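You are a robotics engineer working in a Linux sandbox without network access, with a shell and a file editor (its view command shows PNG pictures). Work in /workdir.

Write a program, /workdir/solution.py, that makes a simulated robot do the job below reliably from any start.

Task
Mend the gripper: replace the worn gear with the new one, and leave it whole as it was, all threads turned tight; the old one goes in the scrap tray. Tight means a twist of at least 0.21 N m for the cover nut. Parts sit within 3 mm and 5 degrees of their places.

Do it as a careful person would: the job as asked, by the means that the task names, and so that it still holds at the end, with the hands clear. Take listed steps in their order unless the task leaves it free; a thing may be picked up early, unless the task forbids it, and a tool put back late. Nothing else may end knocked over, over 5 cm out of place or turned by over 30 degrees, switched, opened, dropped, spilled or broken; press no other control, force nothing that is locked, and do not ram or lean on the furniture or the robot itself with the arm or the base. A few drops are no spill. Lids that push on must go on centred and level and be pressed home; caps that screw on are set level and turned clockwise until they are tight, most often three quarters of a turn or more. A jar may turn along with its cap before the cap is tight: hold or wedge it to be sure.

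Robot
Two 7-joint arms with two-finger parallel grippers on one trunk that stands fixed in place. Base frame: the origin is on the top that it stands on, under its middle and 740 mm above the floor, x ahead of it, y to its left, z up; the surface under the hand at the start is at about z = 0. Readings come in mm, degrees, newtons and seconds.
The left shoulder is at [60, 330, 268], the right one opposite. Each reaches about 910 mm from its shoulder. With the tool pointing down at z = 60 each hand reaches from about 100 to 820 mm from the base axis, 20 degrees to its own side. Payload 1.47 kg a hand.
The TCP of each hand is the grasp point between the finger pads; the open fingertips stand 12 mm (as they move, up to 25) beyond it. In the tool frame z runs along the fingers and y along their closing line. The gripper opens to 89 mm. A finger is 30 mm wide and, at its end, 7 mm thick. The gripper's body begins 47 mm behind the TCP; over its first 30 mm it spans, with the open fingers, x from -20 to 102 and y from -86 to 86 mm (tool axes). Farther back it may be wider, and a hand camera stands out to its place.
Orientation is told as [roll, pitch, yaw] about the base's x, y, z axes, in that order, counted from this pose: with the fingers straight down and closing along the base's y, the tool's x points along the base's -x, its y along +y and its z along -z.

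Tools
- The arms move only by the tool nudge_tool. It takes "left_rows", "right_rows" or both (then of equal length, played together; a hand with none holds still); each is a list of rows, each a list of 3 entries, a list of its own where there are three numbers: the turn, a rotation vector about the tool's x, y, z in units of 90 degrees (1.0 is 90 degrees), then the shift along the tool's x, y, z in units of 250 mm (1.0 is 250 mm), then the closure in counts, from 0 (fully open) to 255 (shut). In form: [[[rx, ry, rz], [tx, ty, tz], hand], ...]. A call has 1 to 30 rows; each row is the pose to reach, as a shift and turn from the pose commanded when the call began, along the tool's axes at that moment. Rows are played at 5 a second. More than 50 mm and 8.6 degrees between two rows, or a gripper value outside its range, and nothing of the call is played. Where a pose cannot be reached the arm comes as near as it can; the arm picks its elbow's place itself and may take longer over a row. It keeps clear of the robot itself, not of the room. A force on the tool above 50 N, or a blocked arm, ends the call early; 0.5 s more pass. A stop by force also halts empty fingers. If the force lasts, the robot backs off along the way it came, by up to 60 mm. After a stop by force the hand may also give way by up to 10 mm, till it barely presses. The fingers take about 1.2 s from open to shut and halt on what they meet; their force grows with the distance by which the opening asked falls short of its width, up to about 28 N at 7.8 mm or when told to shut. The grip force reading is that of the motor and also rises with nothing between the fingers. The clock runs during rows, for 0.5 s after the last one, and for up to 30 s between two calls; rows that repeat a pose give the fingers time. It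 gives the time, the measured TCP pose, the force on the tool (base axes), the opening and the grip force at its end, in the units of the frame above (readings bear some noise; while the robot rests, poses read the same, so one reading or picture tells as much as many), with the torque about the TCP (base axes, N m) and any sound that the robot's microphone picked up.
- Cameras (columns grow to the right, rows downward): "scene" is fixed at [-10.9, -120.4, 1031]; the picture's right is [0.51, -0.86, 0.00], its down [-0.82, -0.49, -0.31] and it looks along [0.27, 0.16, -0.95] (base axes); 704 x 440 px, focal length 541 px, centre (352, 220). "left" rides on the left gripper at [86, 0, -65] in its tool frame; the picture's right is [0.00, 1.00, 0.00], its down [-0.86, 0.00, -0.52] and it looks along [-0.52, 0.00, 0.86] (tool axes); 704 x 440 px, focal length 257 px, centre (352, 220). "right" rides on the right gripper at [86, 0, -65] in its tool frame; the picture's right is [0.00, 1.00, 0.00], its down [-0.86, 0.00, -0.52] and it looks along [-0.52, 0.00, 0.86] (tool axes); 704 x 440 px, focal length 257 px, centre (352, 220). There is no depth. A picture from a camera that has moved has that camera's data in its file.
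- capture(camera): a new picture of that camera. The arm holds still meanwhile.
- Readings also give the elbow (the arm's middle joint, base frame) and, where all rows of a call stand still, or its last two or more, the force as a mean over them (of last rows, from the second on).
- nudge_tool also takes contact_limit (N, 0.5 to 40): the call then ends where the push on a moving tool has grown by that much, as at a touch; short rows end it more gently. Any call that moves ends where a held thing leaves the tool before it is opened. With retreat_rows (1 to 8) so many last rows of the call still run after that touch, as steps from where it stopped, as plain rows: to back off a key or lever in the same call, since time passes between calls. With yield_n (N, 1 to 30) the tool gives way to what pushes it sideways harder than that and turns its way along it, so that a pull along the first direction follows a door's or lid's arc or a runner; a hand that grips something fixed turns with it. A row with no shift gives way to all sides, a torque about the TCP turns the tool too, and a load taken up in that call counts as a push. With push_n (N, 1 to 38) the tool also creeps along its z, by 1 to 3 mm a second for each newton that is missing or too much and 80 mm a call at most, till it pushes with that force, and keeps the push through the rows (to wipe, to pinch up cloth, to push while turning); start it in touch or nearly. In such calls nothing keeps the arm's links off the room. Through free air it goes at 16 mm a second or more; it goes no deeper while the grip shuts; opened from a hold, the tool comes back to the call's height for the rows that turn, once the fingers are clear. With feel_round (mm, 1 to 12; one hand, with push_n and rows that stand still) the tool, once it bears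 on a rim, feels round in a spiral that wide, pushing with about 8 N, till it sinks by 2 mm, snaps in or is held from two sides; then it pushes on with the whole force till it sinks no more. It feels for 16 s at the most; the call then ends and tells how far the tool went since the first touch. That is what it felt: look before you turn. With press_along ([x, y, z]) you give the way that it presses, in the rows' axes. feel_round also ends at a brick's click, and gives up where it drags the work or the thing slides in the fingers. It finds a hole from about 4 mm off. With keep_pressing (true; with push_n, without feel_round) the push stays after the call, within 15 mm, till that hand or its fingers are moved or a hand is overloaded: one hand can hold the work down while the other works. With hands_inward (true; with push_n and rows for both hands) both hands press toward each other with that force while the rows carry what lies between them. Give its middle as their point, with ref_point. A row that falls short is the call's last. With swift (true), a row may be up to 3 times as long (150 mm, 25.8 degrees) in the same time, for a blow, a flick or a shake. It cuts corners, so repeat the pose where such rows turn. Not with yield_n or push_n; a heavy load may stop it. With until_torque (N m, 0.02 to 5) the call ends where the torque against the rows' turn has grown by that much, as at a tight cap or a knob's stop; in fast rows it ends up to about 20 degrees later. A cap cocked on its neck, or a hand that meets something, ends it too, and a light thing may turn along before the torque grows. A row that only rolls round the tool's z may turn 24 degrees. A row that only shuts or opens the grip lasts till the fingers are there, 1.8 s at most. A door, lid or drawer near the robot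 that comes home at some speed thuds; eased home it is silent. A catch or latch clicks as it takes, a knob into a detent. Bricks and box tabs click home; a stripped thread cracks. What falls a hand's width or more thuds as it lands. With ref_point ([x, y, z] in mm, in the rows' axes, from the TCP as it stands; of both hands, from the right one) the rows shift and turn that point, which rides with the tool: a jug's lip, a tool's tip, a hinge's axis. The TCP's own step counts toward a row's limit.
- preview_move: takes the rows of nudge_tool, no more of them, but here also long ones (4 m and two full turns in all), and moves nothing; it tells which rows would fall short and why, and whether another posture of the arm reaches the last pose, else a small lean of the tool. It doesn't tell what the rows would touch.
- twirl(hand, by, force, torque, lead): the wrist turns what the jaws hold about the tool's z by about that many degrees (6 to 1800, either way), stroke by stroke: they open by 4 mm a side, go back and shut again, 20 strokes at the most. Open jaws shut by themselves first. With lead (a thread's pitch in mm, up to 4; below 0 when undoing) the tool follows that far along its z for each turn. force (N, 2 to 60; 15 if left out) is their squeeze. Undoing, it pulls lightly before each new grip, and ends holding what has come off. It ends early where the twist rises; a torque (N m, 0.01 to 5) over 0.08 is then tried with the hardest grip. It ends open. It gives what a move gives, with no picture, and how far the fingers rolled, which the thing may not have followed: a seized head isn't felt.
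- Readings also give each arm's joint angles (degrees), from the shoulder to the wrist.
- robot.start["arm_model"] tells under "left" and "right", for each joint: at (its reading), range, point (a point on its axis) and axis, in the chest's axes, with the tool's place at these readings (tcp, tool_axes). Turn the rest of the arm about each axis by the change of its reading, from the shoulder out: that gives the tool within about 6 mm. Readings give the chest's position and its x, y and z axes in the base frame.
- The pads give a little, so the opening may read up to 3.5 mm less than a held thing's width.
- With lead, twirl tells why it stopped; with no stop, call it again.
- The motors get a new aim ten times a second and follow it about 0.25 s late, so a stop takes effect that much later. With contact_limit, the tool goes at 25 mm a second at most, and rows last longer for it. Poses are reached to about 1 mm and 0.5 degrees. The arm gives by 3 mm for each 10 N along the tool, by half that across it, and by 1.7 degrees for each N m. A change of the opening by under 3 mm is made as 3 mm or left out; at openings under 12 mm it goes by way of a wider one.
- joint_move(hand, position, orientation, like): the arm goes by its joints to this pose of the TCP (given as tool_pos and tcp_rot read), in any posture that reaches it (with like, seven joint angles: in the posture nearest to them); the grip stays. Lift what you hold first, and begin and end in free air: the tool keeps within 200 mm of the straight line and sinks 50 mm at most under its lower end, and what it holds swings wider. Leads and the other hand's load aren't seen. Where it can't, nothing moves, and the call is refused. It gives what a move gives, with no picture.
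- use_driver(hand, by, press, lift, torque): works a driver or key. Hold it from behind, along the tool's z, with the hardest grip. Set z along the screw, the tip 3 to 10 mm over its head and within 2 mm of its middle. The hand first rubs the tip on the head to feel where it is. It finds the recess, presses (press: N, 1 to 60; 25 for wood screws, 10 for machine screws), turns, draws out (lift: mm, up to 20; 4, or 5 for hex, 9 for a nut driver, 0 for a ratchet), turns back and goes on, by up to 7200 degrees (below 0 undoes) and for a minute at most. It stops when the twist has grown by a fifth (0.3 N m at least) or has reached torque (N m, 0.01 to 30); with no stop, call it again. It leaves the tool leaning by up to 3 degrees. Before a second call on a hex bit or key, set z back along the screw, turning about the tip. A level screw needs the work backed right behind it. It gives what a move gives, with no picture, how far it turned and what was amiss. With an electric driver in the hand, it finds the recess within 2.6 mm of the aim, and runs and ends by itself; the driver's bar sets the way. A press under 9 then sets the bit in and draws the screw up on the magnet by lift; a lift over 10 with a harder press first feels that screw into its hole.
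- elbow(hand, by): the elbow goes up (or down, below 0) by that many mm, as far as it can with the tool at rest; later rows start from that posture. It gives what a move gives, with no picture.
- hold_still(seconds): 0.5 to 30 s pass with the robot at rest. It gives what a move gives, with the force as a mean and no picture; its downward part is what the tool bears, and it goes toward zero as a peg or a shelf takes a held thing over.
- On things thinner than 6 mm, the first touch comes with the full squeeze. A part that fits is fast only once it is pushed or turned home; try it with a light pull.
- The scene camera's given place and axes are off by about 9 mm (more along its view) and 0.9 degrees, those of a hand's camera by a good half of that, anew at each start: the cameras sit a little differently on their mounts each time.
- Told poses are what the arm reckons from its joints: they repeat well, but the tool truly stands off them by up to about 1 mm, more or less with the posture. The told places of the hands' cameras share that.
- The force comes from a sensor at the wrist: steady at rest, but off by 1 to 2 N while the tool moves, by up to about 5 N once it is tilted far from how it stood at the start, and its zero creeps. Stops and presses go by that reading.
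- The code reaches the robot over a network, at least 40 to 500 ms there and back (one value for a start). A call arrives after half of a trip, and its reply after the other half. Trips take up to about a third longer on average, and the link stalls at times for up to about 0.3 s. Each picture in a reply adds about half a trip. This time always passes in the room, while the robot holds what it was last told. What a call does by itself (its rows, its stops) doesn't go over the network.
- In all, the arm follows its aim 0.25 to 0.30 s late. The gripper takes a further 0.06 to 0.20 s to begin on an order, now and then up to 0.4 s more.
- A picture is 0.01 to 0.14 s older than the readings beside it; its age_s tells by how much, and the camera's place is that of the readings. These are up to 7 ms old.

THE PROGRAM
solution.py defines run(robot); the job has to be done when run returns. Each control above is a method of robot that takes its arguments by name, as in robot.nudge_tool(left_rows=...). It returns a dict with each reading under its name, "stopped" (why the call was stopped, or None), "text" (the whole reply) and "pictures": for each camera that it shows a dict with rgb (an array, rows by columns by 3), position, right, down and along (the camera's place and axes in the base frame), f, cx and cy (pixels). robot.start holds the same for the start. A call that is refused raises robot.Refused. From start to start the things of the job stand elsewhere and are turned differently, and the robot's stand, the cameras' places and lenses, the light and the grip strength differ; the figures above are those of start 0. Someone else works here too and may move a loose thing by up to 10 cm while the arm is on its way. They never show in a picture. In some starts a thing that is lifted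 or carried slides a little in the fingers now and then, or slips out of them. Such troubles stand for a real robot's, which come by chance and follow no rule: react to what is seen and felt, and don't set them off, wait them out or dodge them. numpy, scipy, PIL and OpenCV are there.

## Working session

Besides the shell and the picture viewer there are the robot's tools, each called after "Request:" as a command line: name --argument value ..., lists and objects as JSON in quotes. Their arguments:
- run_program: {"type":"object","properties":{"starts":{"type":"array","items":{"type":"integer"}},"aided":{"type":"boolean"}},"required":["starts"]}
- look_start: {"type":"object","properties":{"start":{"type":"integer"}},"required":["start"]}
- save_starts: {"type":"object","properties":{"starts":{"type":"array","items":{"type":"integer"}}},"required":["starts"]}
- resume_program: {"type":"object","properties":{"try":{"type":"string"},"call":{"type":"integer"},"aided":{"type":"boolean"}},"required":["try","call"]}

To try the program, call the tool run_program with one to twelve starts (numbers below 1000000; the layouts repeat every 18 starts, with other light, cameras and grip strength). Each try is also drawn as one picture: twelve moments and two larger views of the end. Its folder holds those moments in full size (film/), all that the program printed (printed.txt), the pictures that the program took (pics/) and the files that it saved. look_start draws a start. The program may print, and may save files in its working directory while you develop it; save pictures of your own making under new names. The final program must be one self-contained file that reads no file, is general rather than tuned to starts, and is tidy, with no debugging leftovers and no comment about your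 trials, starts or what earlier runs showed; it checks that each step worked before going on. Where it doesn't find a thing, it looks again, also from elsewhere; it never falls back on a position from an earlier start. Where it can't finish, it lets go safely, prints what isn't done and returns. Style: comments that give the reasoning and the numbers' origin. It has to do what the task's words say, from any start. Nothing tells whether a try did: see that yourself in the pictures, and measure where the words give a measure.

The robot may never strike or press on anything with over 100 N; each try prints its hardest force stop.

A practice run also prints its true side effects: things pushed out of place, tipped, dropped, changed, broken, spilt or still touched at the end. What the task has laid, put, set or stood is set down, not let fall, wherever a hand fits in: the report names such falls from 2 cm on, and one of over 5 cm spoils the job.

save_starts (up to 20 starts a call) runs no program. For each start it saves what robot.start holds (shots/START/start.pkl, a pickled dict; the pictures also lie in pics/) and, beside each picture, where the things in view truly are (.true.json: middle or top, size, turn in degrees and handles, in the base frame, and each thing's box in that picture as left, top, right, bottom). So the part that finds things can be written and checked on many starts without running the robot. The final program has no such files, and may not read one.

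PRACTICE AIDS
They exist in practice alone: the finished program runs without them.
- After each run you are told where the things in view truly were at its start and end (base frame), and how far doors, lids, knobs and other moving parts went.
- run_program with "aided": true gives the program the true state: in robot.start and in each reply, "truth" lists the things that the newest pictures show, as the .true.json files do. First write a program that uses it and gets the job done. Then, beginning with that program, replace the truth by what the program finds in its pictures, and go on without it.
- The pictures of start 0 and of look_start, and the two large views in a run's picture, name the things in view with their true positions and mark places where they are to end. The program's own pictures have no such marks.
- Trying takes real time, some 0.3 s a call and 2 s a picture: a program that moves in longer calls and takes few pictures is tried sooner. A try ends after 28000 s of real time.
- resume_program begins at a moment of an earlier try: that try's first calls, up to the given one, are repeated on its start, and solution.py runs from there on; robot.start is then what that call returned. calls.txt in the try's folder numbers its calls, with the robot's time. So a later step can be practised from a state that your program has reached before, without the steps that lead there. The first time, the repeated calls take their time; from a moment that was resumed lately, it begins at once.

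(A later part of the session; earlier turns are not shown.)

```bash
cd /workdir && wc -l dev/p*.py && grep -v "^ *[0-9]* *[0-9.]* *\. " runs/014_start0/log.txt | grep -v TRUE | cut -c1-190 | head -150
```

```text
   84 dev/p1_base.py
  258 dev/p2_vision.py
  123 dev/p3_hand.py
  475 dev/p4_job.py
   70 dev/p9_debug.py
 1010 total
   0    0.0  > mend () 
   0    0.0    > survey () 
   6    6.4      > spot_fixture ((shot5,shot6)) 
   6    6.4          fit (shot5) ['WHOLE'] [372.43 120.4   -3.02   0.11  -0.62 179.83] d [ 1.11  0.97 -3.02  0.11 -0.62  1.23] sup 0.53 
   6    6.4          fit (shot5) ['WHOLE'] [372.6  120.34  -3.32   0.24  -0.68 359.83] d [ 1.27  0.91 -3.32  0.24 -0.68  1.23] sup 0.81 
   6    6.4          fit (shot6) ['WHOLE'] [386.47 122.83  -8.78   0.58  -1.18   0.76] d [ 4.47  8.83 -8.78  0.58 -1.18  0.76] sup 0.71 
   6    6.4          fit (shot6) ['WHOLE'] [392.22 125.37 -12.48   0.75  -3.55 180.46] d [ 10.22  11.37 -12.48   0.75  -3.55   0.46] sup 0.47 
   6    6.4      < spot_fixture [372.6  120.34   0.     0.     0.   359.83]
   6    6.4      > spot (shot5,scrap tray) 
   6    6.4      < spot [ 330. -253.    0.    0.    0.    0.]
   6    6.4      > spot (shot5,new gear) 
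   6    6.4        > measure (shot5,new gear,[657.  46.   0.   0.   0.  90.],3.00) 
   6    6.4            fit (shot5) ['GEAR'] [653.37  49.92   0.     0.     0.    96.69] d [-0.63  0.92  0.    0.    0.    1.69] sup 0.38 
   6    6.4        < measure ([653.37  49.92   0.     0.     0.    96.69],0.38)
   6    6.4        > measure (shot5,new gear,[479. 114.   0.   0.   0.   0.],3.00) 
   6    6.4            fit (shot5) ['GEAR'] [480.04 112.04   0.     0.     0.     9.18] d [ 1.04 -0.46  0.    0.    0.   -0.82] sup 0.41 
   6    6.4        < measure ([480.04 112.04   0.     0.     0.     9.18],0.41)
   6    6.4        > measure (shot5,new gear,[200. 305.   0.   0.   0.  90.],3.00) 
   6    6.4            fit (shot5) ['GEAR'] [199.61 304.98   0.     0.     0.    91.59] d [-0.39 -0.02  0.    0.    0.    1.59] sup 0.91 
   6    6.4        < measure ([199.61 304.98   0.     0.     0.    91.59],0.91)
   6    6.4      < spot [199.61 304.98   0.     0.     0.    91.59]
   6    6.4    > rest (left) 
   7   10.1    > calibrate (right,model,((220,-120),(135,-120),(135,-30),(135,60),(190,120))) 
  18   26.4        fit (shot9,shot11,shot13,shot15,shot18) ['WHOLE'] [376.05 119.72  -0.05   0.     0.   360.5 ] d [ 3.45 -0.63 -0.05  0.    0.    0.67] sup 0.88 [ 5.02  2.5  -6.59  0.62 -0.
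  18   26.4    < calibrate [376.05 119.72  -0.05   0.     0.   360.5 ]
  18   26.4    > unscrew (first nut,-62.00) 
  19   30.8      > reach_for (right,first nut,230.75) 
  22   36.0      < reach_for True
  23  103.5      > centre_on_nut (first nut,-62.00,57.44) 
  25  176.4      > centre_on_nut (first nut,-62.00,59.97) 
  28  220.6      > note_grip (right,first nut,[375.   57.7  65.4   0.    0.    0. ]) 
  28  220.6      > lift_out (right,77.00) 
  29  222.2      > check_grip (right) 
  30  222.2      < check_grip shot30
  30  222.2      > lay_down (right) 
  30  222.2        > free_spot (first nut,right,0.00) 
  30  222.2        < free_spot [376. -20.]
  30  222.2        > carry (right,[376. -20.],224.43,0.00) 
  33  230.6        > lower (right,0) 
  35  236.6        < lower -0.29
  35  236.6        > let_go (right,first nut) 
  37  239.8    > unscrew (second nut,62.00) 
  39  242.8      > reach_for (right,second nut,238.33) 
  42  247.3      < reach_for True
  43  316.1      > centre_on_nut (second nut,62.00,57.53) 
  46  391.8      > centre_on_nut (second nut,62.00,60.03) 
  49  421.9      > note_grip (right,second nut,[375.9 181.6  66.6   0.    0.    0. ]) 
  49  421.9      > lift_out (right,77.00) 
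  50  423.5      > check_grip (right) 
  51  423.5      < check_grip shot51
  51  423.5      > lay_down (right) 
  51  423.5        > free_spot (second nut,right,0.00) 
  51  423.5        < free_spot [260. 256.]
  51  423.5        > carry (right,[260. 256.],251.14,0.00) 
  54  431.2        > lower (right,0) 
  56  437.2        < lower -0.10
  56  437.2        > let_go (right,second nut) 
  58  440.6    > take_off (cover,50.00,71.00) 
  60  443.6      > grip (right,cover,234.89) 
  60  443.6        > reach_for (right,cover,234.89,0.00) 
  63  448.1        < reach_for True
  64  449.9        > note_grip (right,cover,[375.87 119.84  49.94   0.     0.   360.5 ]) 
  64  449.9        > check_grip (right) 
  65  449.9        < check_grip shot65
  65  449.9      < grip True
  65  449.9      > lift_out (right,75.00) 
  66  452.6    > lay_down (right) 
  66  452.6      > free_spot (cover,right,0.00) 
  66  452.6      < free_spot [276. -70.]
  66  452.6      > carry (right,[276. -70.],-125.30,0.00) 
  68  456.9      > lower (right,0) 
  70  462.8      < lower 0.85
  70  462.8      > let_go (right,cover) 
  72  466.0    > scrap_worn_gear () 
  72  466.0      > take_off (worn gear,39.00,59.00) 
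  74  469.3        > grip (right,worn gear,234.89) 
  74  469.3          > reach_for (right,worn gear,234.89,0.00) 
  77  473.9          < reach_for True
  78  476.0          > note_grip (right,worn gear,[376.31 119.53  38.95   0.     0.   360.5 ]) 
  78  476.0          > check_grip (right) 
  79  476.0          < check_grip shot79
  79  476.0        < grip True
  79  476.0        > lift_out (right,63.00) 
  80  478.5      > carry (right,[ 330. -253.    0.    0.    0.    0.],195.90,0.00) 
  82  484.4      > find (right,scrap tray) 
  85  486.6        > spot (shot85,scrap tray) 
  85  486.6        < spot [ 333. -262.    0.    0.    0.    0.]
  85  486.6      < find True
  86  487.9      > lower (right,4.00) 
  88  493.3      < lower 0.54
  88  493.3      > let_go (right,worn gear) 
  90  496.4    > mesh_phase () 
  93  501.2        fit (shot93) ['JAW'] [376.16  76.12  -0.05   0.     0.   360.5 ] d [-0.28  0.4   0.    0.    0.    0.  ] sup 0.93 
  93  501.2        fit (shot93) ['JAW'] [375.51 163.98  -0.05   0.     0.   360.5 ] d [-0.15  0.26  0.    0.    0.    0.  ] sup 1.00 
  93  501.2    < mesh_phase -0.26
  93  501.2    > fit_part (new gear,0,39.00,59.00,-0.26) 
  93  501.2      > pick (new gear) 
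  93  501.2        > find (right,new gear) 
  96  508.8          > spot (shot96,new gear) 
  96  508.8            > measure (shot96,new gear,[202.5 303.5   0.    0.    0.   45. ],3.00) 
  96  508.8                fit (shot96) ['GEAR'] [202.89 304.51   0.     0.     0.    32.48] d [ 0.39 -0.49  0.    0.    0.    2.48] sup 0.76 
  96  508.8            < measure ([202.89 304.51   0.     0.     0.    32.48],0.76)
  96  508.8          < spot [202.89 304.51   0.     0.     0.    32.48]
  96  508.8        < find True
  96  508.8        > grip (right,new gear,-102.80) 
  96  508.8          > reach_for (right,new gear,-102.80,0.00) 
  99  513.1          < reach_for False
  99  513.1          > let_go (right,new gear) 
 101  515.8        < grip False
 101  515.8        > find (right,new gear) 
 103  517.9          > spot (shot103,new gear) 
 103  517.9            > measure (shot103,new gear,[203.89 304.06   0.     0.     0.   150.26],3.00) 
 103  517.9                fit (shot103) ['GEAR'] [203.22 304.67   0.     0.     0.   152.91] d [-0.68  0.61  0.    0.    0.   -2.34] sup 0.77 
 103  517.9            < measure ([203.22 304.67   0.     0.     0.   152.91],0.77)
 103  517.9          < spot [203.22 304.67   0.     0.     0.   152.91]
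 103  517.9        < find True
 103  517.9        > grip (right,new gear,-57.90) 
 103  517.9          > reach_for (right,new gear,-57.90,0.00) 
 106  522.6          < reach_for True
 107  524.5          > note_grip (right,new gear,[202.91 304.47   0.     0.     0.   152.91]) 
 107  524.5          > check_grip (right) 
 108  524.5          < check_grip shot108
 108  524.5        < grip True
 108  524.5      > insert (0,39.00,59.00,-0.26) 
 108  524.5        > carry (right,[376.05 119.72  38.95   0.     0.   360.24],239.83) 
 110  529.8        > check_grip (right) 
 111  529.8        < check_grip shot111
 111  529.8          fit (shot111) ['PLATE'] [375.2  119.78  -0.05   0.     0.   360.5 ] d [-0.85  0.06  0.    0.    0.    0.  ] sup 0.81 
 114  534.2        > lower (right,38.95) 
 115  535.3        < lower 20.36
 116  543.5      < insert True
 116  543.5    > let_go (right,new gear) 
 118  546.4    > fit_part (cover,0,50.00,71.00) 
 118  546.4      > pick (cover) 
 118  546.4        > find (right,cover) 
 120  548.7          > spot (shot120,cover) 
 120  548.7            > measure (shot120,cover,[274.98 -70.25   0.     0.     0.     1.3 ],3.00) 
 120  548.7                fit (shot120) ['COVER'] [274.78 -70.09   0.     0.     0.     0.6 ] d [-0.2   0.16  0.    0.    0.   -0.7 ] sup 0.80 
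 120  548.7            < measure ([274.78 -70.09   0.     0.     0.     0.6 ],0.80)
 120  548.7          < spot [274.78 -70.09   0.     0.     0.     0.6 ]
 120  548.7        < find True
 120  548.7        > grip (right,cover,-129.60) 
 120  548.7          > reach_for (right,cover,-129.60,0.00) 
 123  553.8          < reach_for True
 124  555.4          > note_grip (right,cover,[274.66 -69.98  -0.     0.     0.     0.6 ]) 
 124  555.4          > check_grip (right) 
 125  555.4          < check_grip shot125
 125  555.4        < grip True
 125  555.4      > insert (0,50.00,71.00,0.00) 
 125  555.4        > carry (right,[376.05 119.72  49.95   0.     0.   360.5 ],230.30) 
```

```bash
cd /workdir && tail -42 runs/014_start0/log.txt | cut -c1-290
```

```text
 156  756.4      . twirl r 0r {'hand': 'right', 'by': 1800, 'force': 30, 'lead': 1.0, 'torque': 0.3} p [375.9, 57.5, 83.5] [0.0, -0.1, 114.1] w 41.2 F [1.1, 0.6, 0.3] Tz 0.02 q [44, 17, 7, 121, -3, 42, 119] fingers rolled: 133.0 | strokes: 3 | stopped: the twist at the wrist rose to the to
 156  756.4      > centre_on_nut (first nut,-62.00,55.00) 
 157  760.4        . nudge r 17r  p [376.5, 57.5, 82.5] [0.1, -0.2, -129.1] w 41.2 F [1.0, 0.8, 0.5] Tz 0.02 q [28, 19, 24, 120, -12, 43, 8] 
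 157  760.4      > is_tight () 
 158  762.0        . nudge r 2r  p [376.0, 57.8, 84.0] [0.1, -0.2, -129.2] w 27.6 F [-0.9, 2.0, 0.5] Tz -0.02 q [28, 19, 24, 120, -11, 43, 8] 
 159  763.0        . nudge r 2r  p [376.0, 57.7, 83.9] [-0.2, -0.2, -133.5] w 26.7 F [-0.5, 2.0, 0.3] Tz -0.02 q [28, 19, 24, 120, -11, 43, 12] 
 160  764.5        . nudge r 2r  p [376.4, 57.4, 83.8] [-0.2, -0.2, -133.1] w 42.0 F [1.4, 0.8, 0.5] Tz 0.02 q [28, 19, 24, 120, -11, 43, 11] 
 160  764.5      < is_tight False
 161  812.5      . twirl r 0r {'hand': 'right', 'by': 1800, 'force': 30, 'lead': 1.0, 'torque': 0.3} p [375.5, 57.7, 80.5] [0.0, -0.8, -138.9] w 40.7 F [1.1, 0.4, 0.1] Tz 0.01 q [30, 19, 22, 120, -10, 44, 17] fingers rolled: 242.0 | strokes: 7 | stopped: the twist at the wrist rose to the 
 161  812.5      > centre_on_nut (first nut,-62.00,55.00) 
 162  813.7        . nudge r 3r  p [376.8, 57.3, 83.2] [0.2, -0.1, -129.2] w 40.7 F [0.9, 0.7, -0.1] Tz 0.01 q [28, 19, 23, 120, -11, 43, 8] 
 162  813.7      > is_tight () 
 163  815.3        . nudge r 2r  p [375.8, 57.8, 83.4] [0.1, -0.1, -129.2] w 27.6 F [-1.1, 2.2, 0.5] Tz -0.05 q [28, 19, 23, 120, -11, 43, 8] 
 164  816.3        . nudge r 2r  p [375.5, 57.4, 83.4] [-0.2, -0.2, -133.5] w 27.2 F [-1.3, 2.1, 0.2] Tz -0.02 q [29, 19, 23, 120, -10, 43, 12] 
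 165  817.7        . nudge r 2r  p [376.3, 57.9, 83.3] [-0.2, -0.2, -133.5] w 42.4 F [0.9, 0.7, -0.2] Tz 0.02 q [29, 19, 23, 120, -10, 43, 12] 
 165  817.7      < is_tight False
 166  865.8      . twirl r 0r {'hand': 'right', 'by': 1800, 'force': 30, 'lead': 1.0, 'torque': 0.3} p [375.5, 57.7, 80.6] [-0.1, -0.3, -141.3] w 40.7 F [1.3, 0.5, 0.0] Tz 0.02 q [31, 19, 21, 120, -10, 42, 19] fingers rolled: 333.0 | strokes: 6 | stopped: the twist at the wrist rose to the
 166  865.8      > centre_on_nut (first nut,-62.00,55.00) 
 167  867.0        . nudge r 3r  p [377.1, 57.3, 83.2] [0.0, 0.0, -128.9] w 40.7 F [0.9, 0.8, 0.2] Tz 0.02 q [29, 19, 23, 120, -10, 43, 7] 
 167  867.0      > is_tight () 
 168  868.6        . nudge r 2r  p [376.3, 58.3, 83.3] [-0.1, 0.1, -128.8] w 27.6 F [-0.3, 2.8, 0.2] Tz -0.01 q [29, 19, 23, 120, -10, 43, 7] 
 169  869.6        . nudge r 2r  p [375.7, 57.4, 83.2] [-0.3, 0.1, -133.0] w 27.6 F [-1.3, 2.6, 0.0] Tz -0.01 q [29, 18, 22, 121, -10, 42, 11] 
 170  871.0        . nudge r 2r  p [376.6, 57.6, 83.0] [0.2, -0.1, -133.0] w 42.4 F [0.8, 1.2, 0.6] Tz 0.01 q [30, 19, 22, 120, -10, 43, 11] 
 170  871.0      < is_tight False
 171  883.8      . twirl r 0r {'hand': 'right', 'by': 1800, 'force': 30, 'lead': 1.0, 'torque': 0.3} p [375.9, 57.7, 83.0] [0.1, 0.0, -141.9] w 41.2 F [1.1, 1.1, 0.4] Tz 0.02 q [31, 18, 21, 120, -10, 43, 20] fingers rolled: 1.0 | strokes: 2 | stopped: the twist at the wrist rose to the tor
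 171  883.8      > centre_on_nut (first nut,-62.00,55.00) 
 172  885.0        . nudge r 3r  p [376.0, 57.8, 83.2] [0.1, 0.1, -129.1] w 41.2 F [1.1, 0.9, 0.2] Tz 0.01 q [29, 19, 23, 120, -11, 43, 8] 
 172  885.0      > is_tight () 
 173  886.4        . nudge r 2r  p [376.0, 57.8, 83.2] [0.1, 0.1, -129.2] w 27.6 F [1.1, 1.0, 0.4] Tz -0.05 q [29, 19, 23, 120, -11, 43, 8] 
 174  887.4        . nudge r 2r  p [376.0, 57.8, 83.2] [0.0, 0.0, -133.2] w 27.6 F [1.1, 0.3, 0.2] Tz 0.0 q [30, 19, 22, 120, -10, 43, 11] 
 175  888.8        . nudge r 2r  p [376.0, 57.8, 83.1] [0.0, 0.0, -133.2] w 42.4 F [1.3, 0.1, 0.0] Tz 0.02 q [30, 19, 22, 120, -10, 43, 11] 
 175  888.8      < is_tight False
 176  960.0      . twirl r 0r {'hand': 'right', 'by': 1800, 'force': 30, 'lead': 1.0, 'torque': 0.3} p [375.6, 57.4, 79.6] [0.0, -0.6, -109.0] w 41.6 F [1.4, 0.7, 0.1] Tz 0.02 q [27, 20, 25, 120, -12, 43, -11] fingers rolled: 691.0 | strokes: 8 | stopped: the twist at the wrist rose to the
 176  960.0      > centre_on_nut (first nut,-62.00,55.00) 
 177  961.5        . nudge r 4r  p [376.1, 57.5, 83.2] [0.2, -0.3, -129.1] w 41.6 F [1.2, 0.8, 0.4] Tz 0.02 q [29, 19, 22, 120, -10, 43, 7] 
 177  961.5      > is_tight () 
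 178  963.1        . nudge r 2r  p [375.9, 57.8, 83.2] [0.1, -0.3, -129.0] w 28.0 F [0.4, 1.4, 0.5] Tz 0.08 q [29, 19, 22, 120, -10, 43, 7] 
 179  964.1        . nudge r 2r  p [376.1, 57.9, 83.2] [-0.1, -0.3, -132.7] w 27.6 F [-0.3, 2.5, -0.1] Tz 0.11 q [30, 19, 22, 120, -10, 43, 10] 
 180  965.3        . nudge r 2r  p [376.6, 57.5, 83.0] [-0.1, -0.3, -133.2] w 42.0 F [1.4, 0.7, 0.1] Tz 0.02 q [30, 19, 22, 120, -10, 43, 11] 
 180  965.3      < is_tight False
 180  965.3    ! screw_on GiveUp('the first nut does not get tight')
 180  965.3  ! mend GiveUp('the first nut does not get tight')
```

```bash
cd /workdir && awk '$1>=125 && $1<=160' runs/014_start0/log.txt | grep -v TRUE | sed -e "s/{'hand': 'right', //" | cut -c1-400 | grep -v "^ *[0-9]* *[0-9.]* *[<>] \(spot\|measure\|find\|check\|reach\|note\)"; grep twirl runs/014_start0/log.txt | sed -e "s/{'hand': 'right', //" | cut -c1-15,90-420
```

```text
 125  555.4        < grip True
 125  555.4      > insert (0,50.00,71.00,0.00) 
 125  555.4        > carry (right,[376.05 119.72  49.95   0.     0.   360.5 ],230.30) 
 126  557.0          . nudge r 4r  p [274.1, -69.6, 69.7] [0.2, 0.2, -129.6] w 35.6 F [0.4, 0.5, -1.3] Tz 0.02 q [-41, 98, 101, 148, -86, 102, 56] 
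 127  560.6          . nudge r 15r  p [376.1, 120.0, 115.4] [0.0, -0.2, -129.6] w 35.6 F [0.9, 0.2, -1.4] Tz 0.01 q [-4, 88, 102, 100, -85, 101, 47] 
 128  560.6          fit (shot128) ['PLATE'] [375.43 119.87  -0.05   0.     0.   360.5 ] d [-0.61  0.15  0.    0.    0.    0.  ] sup 0.76 
 129  562.0        . nudge r 3r {'contact_limit': 5} p [375.9, 119.7, 110.2] [0.0, -0.2, -129.6] w 35.6 F [1.4, 0.5, -1.4] Tz 0.01 q [-4, 88, 101, 101, -86, 101, 47] 
 130  563.0        . nudge r 2r {'contact_limit': 5} p [374.5, 120.2, 108.1] [-0.2, 0.2, -129.6] w 35.6 F [0.9, 0.4, -1.4] Tz 0.01 q [-4, 88, 101, 102, -86, 100, 48] 
 131  564.0        . nudge r 2r {'contact_limit': 5} p [375.9, 119.6, 105.7] [-0.2, 0.2, -129.6] w 35.6 F [0.9, 0.3, -1.4] Tz 0.01 q [-4, 88, 101, 102, -86, 100, 48] 
 131  564.0        > lower (right,49.95) 
 132  565.4          . nudge r 4r {'contact_limit': 5} p [375.9, 119.5, 91.8] [-0.2, 0.2, -129.6] w 35.6 F [1.0, 0.4, -1.5] Tz 0.01 q [-5, 89, 99, 102, -87, 99, 48] 
 133  566.5          . nudge r 9r {'contact_limit': 3.5} p [375.5, 119.4, 90.2] [-0.2, 0.1, -129.6] w 35.6 F [0.3, 0.9, -1.7] Tz 0.03 q [-4, 90, 100, 102, -88, 99, 48] stopped in row 3 (right hand): the force on the tool changed by as much as was asked; the commanded pose now lies on the row's line, as far along as the tool got
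 133  566.5        < lower 8.35
 134  572.7        . nudge r 2r {'push_n': 6, 'feel_round': 3} p [375.4, 119.2, 80.6] [-0.5, 0.1, -127.5] w 35.1 F [0.9, 0.2, -0.9] Tz 0.02 q [-5, 90, 98, 103, -87, 97, 45] the right tool went since the first touch: [0.2, -0.4, -8.7] | stopped in row 2 (right hand): it sank and bears again, or is held from two sides; the commanded pose is now the measured one
 134  572.7      < insert True
 134  572.7    > let_go (right,cover) 
 135  574.4      . nudge r 2r  p [375.4, 119.2, 80.6] [-0.5, 0.0, -127.5] w 56.4 F [1.0, 0.3, 0.1] Tz 0.02 q [-5, 90, 98, 103, -87, 97, 45] 
 136  575.8      . nudge r 4r  p [375.5, 120.0, 125.4] [-0.6, 0.1, -127.5] w 56.4 F [1.1, 0.1, 0.2] Tz 0.01 q [-4, 86, 102, 100, -84, 101, 45] 
 136  575.8    > screw_on (first nut,-62.00) 
 136  575.8      > fit_part (first nut,-62.00,61.00,71.00) 
 136  575.8        > pick (first nut) 
 137  577.9            . nudge r 7r  p [376.2, -20.2, 115.9] [-0.1, -0.2, -165.7] w 56.4 F [0.6, 0.7, -0.2] Tz 0.01 q [-30, 90, 104, 125, -81, 102, 81] 
 138  577.9                  fit (shot138) ['NUT'] [375.2  -19.43   0.     0.     0.    90.  ] d [1.2  0.57 0.   0.   0.   0.  ] sup 1.00 
 138  577.9          > grip (right,first nut,-165.70) 
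 139  579.4              . nudge r 2r  p [376.0, -20.2, 115.8] [0.0, -0.2, -165.6] w 47.6 F [0.8, 0.7, -0.2] Tz 0.01 q [-30, 90, 104, 125, -81, 102, 81] 
 140  580.8              . nudge r 4r  p [376.1, -19.8, 57.8] [-0.1, 0.2, -165.6] w 47.6 F [0.8, 0.1, 0.0] Tz 0.01 q [-32, 93, 97, 127, -88, 97, 81] 
 141  582.9              . nudge r 7r {'contact_limit': 8} p [375.1, -19.0, 28.3] [0.0, 0.2, -165.6] w 47.6 F [1.0, 0.8, 0.1] Tz 0.01 q [-32, 95, 93, 128, -92, 95, 81] 
 142  584.5            . nudge r 2r  p [375.5, -19.9, 28.3] [0.1, 0.0, -165.6] w 28.0 F [1.2, 0.3, 0.4] Tz 0.01 q [-32, 95, 93, 128, -92, 95, 81] 
 143  584.5          < grip True
 143  584.5        > insert (-62.00,61.00,71.00,0.00) 
 143  584.5          > carry (right,[376.59  57.72  60.95   0.     0.   360.5 ],230.75) 
 144  586.0            . nudge r 4r  p [375.3, -20.0, 65.9] [0.1, -0.1, -165.6] w 28.0 F [0.6, 0.9, -0.6] Tz 0.01 q [-32, 92, 98, 127, -87, 98, 81] 
 145  588.2            . nudge r 8r  p [376.0, 58.4, 112.5] [0.3, 0.3, -129.3] w 28.0 F [0.8, 0.6, -0.3] Tz 0.01 q [-16, 88, 102, 113, -84, 101, 47] 
 146  588.2            fit (shot146) ['PLATE'] [376.04 120.08  -0.05   0.     0.   360.5 ] d [-0.    0.36  0.    0.    0.    0.  ] sup 0.52 
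 147  589.6          . nudge r 3r {'contact_limit': 5} p [376.9, 57.3, 107.5] [0.1, -0.2, -129.3] w 28.0 F [1.2, 0.8, -0.3] Tz 0.02 q [-16, 89, 102, 113, -84, 100, 47] 
 148  590.8          . nudge r 3r {'contact_limit': 5} p [377.0, 58.3, 104.0] [-0.3, -0.1, -129.3] w 28.0 F [1.6, 0.5, -0.4] Tz 0.01 q [-16, 89, 101, 113, -84, 100, 47] 
 149  591.9          . nudge r 2r {'contact_limit': 5} p [377.3, 57.6, 101.5] [0.2, -0.2, -129.3] w 28.0 F [0.9, 0.6, -0.4] Tz 0.01 q [-16, 89, 101, 113, -85, 100, 47] 
 149  591.9          > lower (right,60.95) 
 150  593.1            . nudge r 10r {'contact_limit': 3.5} p [376.9, 58.5, 100.6] [0.1, -0.2, -129.3] w 28.0 F [0.8, 0.3, 0.3] Tz 0.01 q [-16, 89, 101, 113, -84, 100, 47] stopped in row 3 (right hand): the force on the tool changed by as much as was asked; the commanded pose now lies on the row's line, as far along as the tool got
 150  593.1          < lower 11.36
 151  599.0          . nudge r 2r {'push_n': 6, 'feel_round': 3} p [374.4, 57.1, 88.8] [0.0, 0.5, -129.4] w 28.0 F [1.4, 0.8, 0.5] Tz 0.0 q [-17, 88, 99, 115, -85, 97, 48] the right tool went since the first touch: [-2.2, -1.3, -11.9] | stopped in row 2 (right hand): it sank and bears again, or is held from two sides; the commanded pose is now the measured one
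 151  599.0        < insert True
 152  663.4      . twirl r 0r 'by': 1800, 'force': 30, 'lead': 1.0, 'torque': 0.3} p [375.9, 57.2, 85.0] [0.1, 0.1, 120.1] w 42.0 F [1.4, 0.6, -0.2] Tz 0.02 q [27, 19, 25, 120, -11, 43, 119] fingers rolled: 1010.0 | strokes: 7
 152  663.4      > centre_on_nut (first nut,-62.00,58.19) 
 153  667.2        . nudge r 16r  p [376.3, 57.4, 86.3] [0.1, 0.2, -129.2] w 42.0 F [1.5, 0.7, 0.3] Tz 0.02 q [11, 22, 41, 120, -21, 45, 15] 
 154  733.2      . twirl r 0r 'by': 1800, 'force': 30, 'lead': 1.0, 'torque': 0.3} p [375.7, 56.9, 82.5] [0.1, 0.6, 80.1] w 40.7 F [0.9, 0.8, 0.4] Tz 0.02 q [48, 18, 3, 120, -2, 43, 152] fingers rolled: 1050.0 | strokes: 7
 154  733.2      > centre_on_nut (first nut,-62.00,55.28) 
 155  738.2        . nudge r 22r  p [376.9, 57.6, 83.8] [-0.1, 0.0, -129.2] w 40.7 F [0.9, 0.8, -0.1] Tz 0.01 q [27, 19, 25, 120, -12, 43, 8] 
 156  756.4      . twirl r 0r 'by': 1800, 'force': 30, 'lead': 1.0, 'torque': 0.3} p [375.9, 57.5, 83.5] [0.0, -0.1, 114.1] w 41.2 F [1.1, 0.6, 0.3] Tz 0.02 q [44, 17, 7, 121, -3, 42, 119] fingers rolled: 133.0 | strokes: 3 | stopped: the twist at the wrist rose to the torque asked for
 156  756.4      > centre_on_nut (first nut,-62.00,55.00) 
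 157  760.4        . nudge r 17r  p [376.5, 57.5, 82.5] [0.1, -0.2, -129.1] w 41.2 F [1.0, 0.8, 0.5] Tz 0.02 q [28, 19, 24, 120, -12, 43, 8] 
 157  760.4      > is_tight () 
 158  762.0        . nudge r 2r  p [376.0, 57.8, 84.0] [0.1, -0.2, -129.2] w 27.6 F [-0.9, 2.0, 0.5] Tz -0.02 q [28, 19, 24, 120, -11, 43, 8] 
 159  763.0        . nudge r 2r  p [376.0, 57.7, 83.9] [-0.2, -0.2, -133.5] w 26.7 F [-0.5, 2.0, 0.3] Tz -0.02 q [28, 19, 24, 120, -11, 43, 12] 
 160  764.5        . nudge r 2r  p [376.4, 57.4, 83.8] [-0.2, -0.2, -133.1] w 42.0 F [1.4, 0.8, 0.5] Tz 0.02 q [28, 19, 24, 120, -11, 43, 11] 
 160  764.5      < is_tight False
  23  103.5    0] [-0.4, 0.2, 30.5] w 40.7 F [0.8, 0.3, 0.3] Tz 0.0 q [17, 21, 36, 120, -18, 45, -147] fingers rolled: -880.0 | strokes: 6
  25  176.4    9] [0.3, -0.3, 61.2] w 42.0 F [0.3, 0.7, 0.3] Tz 0.0 q [2, 25, 51, 120, -27, 46, -172] fingers rolled: -910.0 | strokes: 6
  28  220.6    6] [-0.1, -0.5, 61.1] w 27.6 F [0.9, 0.6, -0.1] Tz 0.0 q [1, 26, 53, 120, -28, 47, -170] fingers rolled: -550.0 | strokes: 4 | stopped: it has come off its thread and is still held
  43  316.1    .1] [0.3, -0.2, 68.2] w 40.7 F [0.8, 0.8, 0.2] Tz 0.0 q [18, 48, 53, 92, -42, 62, -166] fingers rolled: -910.0 | strokes: 6
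  46  391.8    .6] [0.2, -1.0, 58.4] w 42.0 F [0.6, 0.6, 0.1] Tz 0.01 q [20, 45, 49, 93, -38, 59, -157] fingers rolled: -900.0 | strokes: 6
  49  421.9    .8] [-0.1, 0.1, 58.3] w 26.5 F [1.0, 0.4, -0.4] Tz 0.0 q [21, 45, 49, 91, -38, 62, -158] fingers rolled: -360.0 | strokes: 3 | stopped: it has come off its thread and is still held
 152  663.4    .9, 57.2, 85.0] [0.1, 0.1, 120.1] w 42.0 F [1.4, 0.6, -0.2] Tz 0.02 q [27, 19, 25, 120, -11, 43, 119] fingers rolled: 1010.0 | strokes: 7
 154  733.2    .7, 56.9, 82.5] [0.1, 0.6, 80.1] w 40.7 F [0.9, 0.8, 0.4] Tz 0.02 q [48, 18, 3, 120, -2, 43, 152] fingers rolled: 1050.0 | strokes: 7
 156  756.4    .9, 57.5, 83.5] [0.0, -0.1, 114.1] w 41.2 F [1.1, 0.6, 0.3] Tz 0.02 q [44, 17, 7, 121, -3, 42, 119] fingers rolled: 133.0 | strokes: 3 | stopped: the twist at the wrist rose to the torque asked for
 161  812.5    .5, 57.7, 80.5] [0.0, -0.8, -138.9] w 40.7 F [1.1, 0.4, 0.1] Tz 0.01 q [30, 19, 22, 120, -10, 44, 17] fingers rolled: 242.0 | strokes: 7 | stopped: the twist at the wrist rose to the torque asked for
 166  865.8    .5, 57.7, 80.6] [-0.1, -0.3, -141.3] w 40.7 F [1.3, 0.5, 0.0] Tz 0.02 q [31, 19, 21, 120, -10, 42, 19] fingers rolled: 333.0 | strokes: 6 | stopped: the twist at the wrist rose to the torque asked for
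 171  883.8    .9, 57.7, 83.0] [0.1, 0.0, -141.9] w 41.2 F [1.1, 1.1, 0.4] Tz 0.02 q [31, 18, 21, 120, -10, 43, 20] fingers rolled: 1.0 | strokes: 2 | stopped: the twist at the wrist rose to the torque asked for
 176  960.0    .6, 57.4, 79.6] [0.0, -0.6, -109.0] w 41.6 F [1.4, 0.7, 0.1] Tz 0.02 q [27, 20, 25, 120, -12, 43, -11] fingers rolled: 691.0 | strokes: 8 | stopped: the twist at the wrist rose to the torque asked for
```

```bash
cd /workdir && cat runs/006_start0/printed.txt | cut -c1-260 | tail -22; cat runs/007_start0/printed.txt | cut -c1-260 | tail -30; tail -22 runs/007_start0/solution.py
```

```text
   TRUE [('short jaw', [316.0, 102.0, 46.0], -90.0, 0), ('long jaw', [337.0, 137.0, 46.0], -90.0, 0), ('worn gear', [375.0, 120.0, 87.0], -90.0, 0)]
down right t 527.1 p [ 335.2 -259.5   43.7] rot [0.1, 0.0, 0.3] F [0.9 0.5 0.4] T [-0.08  0.16  0.01] w 18.1 gf 28.1 q7 -172.0 stopped in row 8 (right hand): the force
   TRUE [('worn gear', [336.0, -259.0, 15.0], -90.0, 0)]
 right t 537.3 p [204.3 304.6 129.4] rot [-0.2, 0.1, 31.7] F [0.6 0.5 0.1] T [-0.08  0.1   0.01] w 32.8 gf 0.0 q7 -120.2 
 right t 540.4 p [204.1 304.1  38.6] rot [-0.2, 0.1, 31.7] F [1.3 0.6 0.1] T [-0.1   0.2   0.01] w 32.8 gf 0.0 q7 -118.1 
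hub right t 542.0 p [203.9 304.2  38.5] rot [-0.1, 0.1, 31.7] F [1.1 0.7 0.7] T [-0.09  0.18  0.01] w 17.6 gf 27.5 q7 -118.1 
   TRUE [('new gear', [376.0, 119.0, 98.0], 150.0, 0)]
 right t 548.0 p [377.1 120.  103.8] rot [-0.2, 0.1, -0.1] F [1.  0.5 0.3] T [-0.08  0.14  0.01] w 17.6 gf 28.1 q7 -112.4 
   TRUE [('new gear', [376.0, 120.0, 76.0], 150.0, 0)]
in right t 550.2 p [377.  120.   97.2] rot [-0.2, 0.1, -0.1] F [0.8 0.5 0.4] T [-0.07  0.15  0.01] w 17.6 gf 28.2 q7 -112.1 stopped in row 8 (right hand): the force
   TRUE [('short jaw', [316.0, 102.0, 46.0], -90.0, 0), ('long jaw', [337.0, 137.0, 46.0], -90.0, 0), ('new gear', [376.0, 120.0, 70.0], 149.0, 0)]
   TRUE [('short jaw', [316.0, 102.0, 46.0], -90.0, 0), ('long jaw', [337.0, 137.0, 46.0], -90.0, 0), ('new gear', [375.0, 120.0, 50.0], 151.0, 0)]
knob right t 558.7 p [ 480.3 -129.9   32.8] rot [0.0, -0.1, -0.1] F [0.8 0.5 0.5] T [0.04 0.15 0.02] w 36.0 gf 27.4 q7 -142.9 
 right t 563.9 p [374.5 119.9 107.7] rot [0.0, 0.0, -0.1] F [ 1.1  0.3 -1.4] T [-0.05  0.17  0.01] w 36.0 gf 27.8 q7 -111.6 
on right t 567.6 p [374.2 120.1  90. ] rot [-0.1, 0.0, -0.1] F [ 0.4  0.6 -1.9] T [-0.09  0.16 -0.02] w 36.0 gf 27.3 q7 -110.7 stopped in row 15 (right hand): the forc
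   TRUE [('gripper cover', [375.0, 120.0, 68.0], -90.0, 3), ('cover nut', [310.0, -60.0, 8.0], -93.0, 0), ('cover nut', [375.0, -60.0, 8.0], 144.0, 0)]
   TRUE [('gripper cover', [375.0, 120.0, 60.0], -90.0, 0), ('cover nut', [310.0, -60.0, 8.0], -93.0, 0), ('cover nut', [375.0, -60.0, 8.0], 144.0, 0)]
nut right t 576.0 p [375.4 -60.2  25.1] rot [0.2, -0.1, 0.0] F [1.  0.3 0. ] T [-0.05  0.18  0.02] w 26.5 gf 27.8 q7 -127.1 
 right t 581.0 p [374.8 181.1 102.1] rot [0.2, -0.1, 0.0] F [ 1.1  0.5 -0.4] T [-0.07  0.18  0.01] w 26.5 gf 28.3 q7 -106.6 
   TRUE [('cover nut', [310.0, -60.0, 8.0], -93.0, 0), ('cover nut', [374.0, 181.0, 85.0], 144.0, 0)]
on right t 584.4 p [375.9 181.5  85.6] rot [0.1, -0.1, 0.0] F [2.  0.4 0.4] T [-0.13  0.15 -0.01] w 26.5 gf 27.9 q7 -106.1 stopped in row 13 (right hand): the forc
   TRUE [('cover nut', [310.0, -60.0, 8.0], -93.0, 0), ('cover nut', [375.0, 182.0, 69.0], 144.0, 0)]
x+1 [376.  58. 125.] e [-0.6  0.6 -0.4] [ 0.   0.  -0.2] 15.9
x+1 [377.  58. 125.] e [-0.2 -0.1 -0.4] [ 0.   0.  -0.2] 16.7
x+1 [378.  58. 125.] e [ 0.2 -0.3 -0.6] [ 0.   0.  -0.2] 17.5
x+1 [379.  58. 125.] e [ 0.   0.2 -0.7] [ 0.   0.  -0.2] 18.3
x-2 [377.  58. 125.] e [-0.5  0.4 -0.7] [ 0.   0.  -0.1] 19.1
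x-2 [375.  58. 125.] e [-0.1  0.6 -0.1] [ 0.   0.  -0.2] 20.0
x+3 [378.  58. 125.] e [-0.3  0.4 -0.7] [ 0.   0.  -0.2] 20.8
x+3 [381.  58. 125.] e [ 0.4  0.4 -0.5] [ 0.   0.  -0.2] 21.6
x+3 [384.  58. 125.] e [-0.3  0.3 -0.6] [ 0.   0.  -0.2] 22.4
x+3 [387.  58. 125.] e [ 0.3 -0.1 -0.9] [ 0.   0.  -0.2] 23.2
x-6 [381.  58. 125.] e [-0.4  0.1 -0.3] [-0.  -0.1 -0.2] 24.0
x-6 [375.  58. 125.] e [-0.2  0.1 -0.4] [-0.  -0.1 -0.2] 24.9
y slow [375.   58.4 125. ] e [-0.2 -0.4 -0.4] [ 0.   0.  -0.2] 26.3
y slow [375.   58.8 125. ] e [ 0.3  0.7 -0.5] [ 0.   0.  -0.2] 27.7
y slow [375.   59.2 125. ] e [ 0.4  0.3 -0.5] [ 0.   0.  -0.2] 29.1
down slow [375.   59.2 117. ] e [ 0.2  0.4 -0.1] [ 0.   0.  -0.2] 30.9
down slow [375.   59.2 109. ] e [0.1 0.5 0.2] [ 0.   0.  -0.2] 32.8
down slow [375.   59.2 101. ] e [ 0.2  0.5 -0.7] [ 0.   0.  -0.2] 34.6
up fast [375.   59.2 109. ] e [ 0.1  0.4 -0.5] [ 0.   0.  -0.2] 35.4
up fast [375.   59.2 117. ] e [-0.2  0.  -0.5] [ 0.   0.  -0.2] 36.2
up fast [375.   59.2 125. ] e [0.1 0.2 0.5] [ 0.1 -0.1 -0.2] 37.0
down slow nolimit [375.   59.2 117. ] e [ 0.3  0.4 -0.2] [ 0.   0.  -0.2] 38.8
down slow nolimit [375.   59.2 109. ] e [ 0.   0.3 -0.2] [ 0.   0.  -0.2] 40.7
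down slow nolimit [375.   59.2 101. ] e [ 0.   0.6 -0.1] [ 0.   0.  -0.2] 42.5
up fast hold [375.   59.2 109. ] e [-0.2  0.  -0.2] [ 0.   0.  -0.2] 43.9
up fast hold [375.   59.2 117. ] e [-0.4  0.2 -0.4] [ 0.   0.  -0.2] 45.3
up fast hold [375.   59.2 125. ] e [-0.1  0.3  0.3] [ 0.   0.  -0.2] 46.7
every row is in reach
right hand would fall short: row 1 (row 1: the arm is stretched; short by 338.0 mm and 0.0 degrees; no clear posture reaches the last pose from here)
dict_keys(['stopped', 'text', 'right hand would fall short', 'pictures'])
        A.move(A.cp+e,Rot.from_rotvec(er).as_matrix()@A.cR,hold=1)
    A.cp=np.array(p,float); A.cR=R.copy()
def run(robot):
    L=Arm(robot,'left'); A=Arm(robot,'right')
    L.move([300,450,300])
    D=rpy_to_R([0,0,0])
    rec=[]
    def mv(tag,p,**k):
        A.move(p,D,**k); e=A.p-A.cp; er=np.degrees(Rot.from_matrix(A.R@A.cR.T).as_rotvec())
        rec.append((tag,A.cp.copy(),e,er,A.q)); print(tag,A.cp.round(2),'e',e.round(1),er.round(1),round(A.r['t'],1))
    P=np.array([375,58,125.]); mv('go',P)
    for k in range(2): mv('same',P)
    for s in (0.2,0.5,1,3):
        for k in range(4): P=P+[s,0,0]; mv('x+%g'%s,P)
        for k in range(2): P=P-[2*s,0,0]; mv('x-%g'%(2*s),P)
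    for k in range(3): P=P+[0,0.4,0]; mv('y slow',P,step=0.1)
    for k in range(3): P=P-[0,0,8]; mv('down slow',P,step=1.5,contact_limit=5)
    for k in range(3): P=P+[0,0,8]; mv('up fast',P)
    for k in range(3): P=P-[0,0,8]; mv('down slow nolimit',P,step=1.5)
    for k in range(3): P=P+[0,0,8]; mv('up fast hold',P,hold=3)
    r=robot.preview_move(right_rows=[[[0,0,0],[0,0,0],0]]); print(r['text'])
    r=robot.preview_move(right_rows=[[[0,0,0],[-2.5,0,0],0]]); print(r['text']); print(r.keys())
```

```bash
cd /workdir && ls runs; tail -32 runs/010_start0/solution.py | cut -c1-200; cat runs/010_start0/printed.txt | cut -c1-230 | tail -45
```

```text
002_start0
003_start0
004_start0
005_start0
006_start0
007_start0
008_start0
008_start1
008_start4
009_start0
009_start1
009_start4
010_start0
011_start0
012_start0
013_start0
013_start1
013_start13
013_start7
014_start0
    def pic(s):
        r=s.robot.capture(camera=s.side); return r
def cam_pose(pos, look, yaw=0):
    """tool pose so that the hand camera is at pos and looks at 'look' (picture right = +y rotated by yaw)"""
    a=np.array(look,float)-np.array(pos,float); a/=np.linalg.norm(a)
    y=np.array([-math.sin(math.radians(yaw)),math.cos(math.radians(yaw)),0]); y-=a*(a@y); y/=np.linalg.norm(y)
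    d=np.cross(a,y)
    C=np.c_[y,d,a]; Ct=np.c_[[0,1,0],[-0.8556,0,-0.5176],[-0.5176,0,0.8556]]
    R=C@Ct.T; R=Rot.from_matrix(R).as_matrix()
    return np.array(pos)-R@np.array([86,0,-65.]),R

def head(r): 
    print('   TEXT:',' | '.join(l for l in r['text'].split('\n') if not l.startswith(('left_','right_','chest','t:','right joints','left joints'))))
def tr(r,name):
    print('   TRUE',[(t['name'],t['centre'],t['yaw'],t['tilt']) for t in r['truth'] if any(n in t['name'] for n in name.split(',')) and 'centre' in t])
def settle(A,p,R,n=3,verbose=False):
    for k in range(n):
        e=np.array(p)-A.p; er=Rot.from_matrix(R@A.R.T).as_rotvec()
        if verbose: print('   err',e.round(2),np.degrees(er).round(2))
        if np.abs(e).max()<0.15 and np.degrees(np.abs(er).max())<0.15: break
        A.move(A.cp+e,Rot.from_rotvec(er).as_matrix()@A.cR,hold=1)
    A.cp=np.array(p,float); A.cR=R.copy()
def run(robot):
    A=Arm(robot,'right'); A.grip=255
    D=rpy_to_R([0,0,0])
    for k in range(5):
        r=robot.twirl(hand='right',by=1800,force=30,lead=1.0,torque=0.3); A.take(r); A.log('twirl'); head(r); tr(A.pic(),'nut')
        if r['stopped']: break
    A.sync(); A.move(A.cp,grip=255,hold=3); A.log('grip')
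    for k in range(12):
        A.move(A.cp,Rot.from_euler('z',-1.5,degrees=True).as_matrix()@A.cR,hold=2); print(A.r['right_tcp_rot'],A.T,A.F,[l for l in A.r['text'].split('\n') if 'sound' in l or 'hear' in l])
    tr(A.pic(),'nut')
twirl right t 651.6 p [376.1 181.9  82.8] rot [-0.9, 0.0, 59.3] F [1.4 0.7 0.2] T [-0.1   0.21  0.02] w 40.7 gf 0.1 q7 173.1 
   TEXT: fingers rolled: 1200.0 | strokes: 7
   TRUE [('cover nut', [310.0, -60.0, 8.0], -93.0, 0), ('cover nut', [375.0, 182.0, 65.0], 24.0, 0)]
twirl right t 715.0 p [376.  181.3  80.3] rot [0.2, 0.1, 60.0] F [1.1 0.6 0.5] T [-0.09  0.18  0.02] w 40.7 gf 0.0 q7 171.8 
   TEXT: fingers rolled: 900.0 | strokes: 6
   TRUE [('cover nut', [310.0, -60.0, 8.0], -93.0, 0), ('cover nut', [375.0, 182.0, 63.0], -156.0, 0)]
twirl right t 739.2 p [376.2 181.5  79.9] rot [0.1, -0.4, 148.2] F [1.  0.8 0.1] T [-0.12  0.16  0.02] w 40.7 gf 0.0 q7 90.9 the twist at the wrist rose to the torqu
   TEXT: fingers rolled: 85.0 | strokes: 3 | stopped: the twist at the wrist rose to the torque asked for
   TRUE [('cover nut', [310.0, -60.0, 8.0], -93.0, 0), ('cover nut', [375.0, 182.0, 62.0], 113.0, 0)]
grip right t 741.4 p [376.2 181.5  79.9] rot [0.1, -0.4, 148.3] F [2.1 2.4 0.1] T [-0.1   0.18 -0.02] w 26.5 gf 27.7 q7 90.9 
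[0.1, -0.4, 147.2] [ 0.04 -0.07  0.24] [0.7 1.1 0. ] []
[0.1, -0.4, 145.5] [0.02 0.   0.35] [ 0.1 -0.3  0.6] []
[0.1, -0.5, 144.1] [-0.2   0.28  0.27] [1.2 1.2 0.2] []
[0.1, -0.5, 142.6] [-0.07  0.13  0.3 ] [1.6 1.7 0.2] []
[0.1, -0.5, 141.3] [-0.2   0.28  0.28] [0.8 0.4 0.9] []
[0.1, -0.5, 139.7] [-0.2   0.27  0.24] [0.9 0.2 1. ] []
[0.1, -0.5, 138.3] [-0.17  0.3   0.22] [1.7 1.5 0.2] []
[0.1, -0.6, 136.4] [-0.18  0.32  0.2 ] [1.  0.1 1.2] []
[0.1, -0.6, 135.2] [-0.2   0.25  0.2 ] [1.6 2.  0.1] []
[0.1, -0.2, 133.4] [0.03 0.06 0.14] [ 0.7  3.7 -0.1] []
[0.1, -0.2, 132.1] [-0.04  0.15  0.27] [0.9 0.7 0.2] []
[0.1, -0.3, 130.5] [-0.09  0.    0.16] [0.6 1.2 0.7] []
   TRUE [('cover nut', [310.0, -60.0, 8.0], -93.0, 0), ('cover nut', [375.0, 182.0, 62.0], 111.0, 0)]
```

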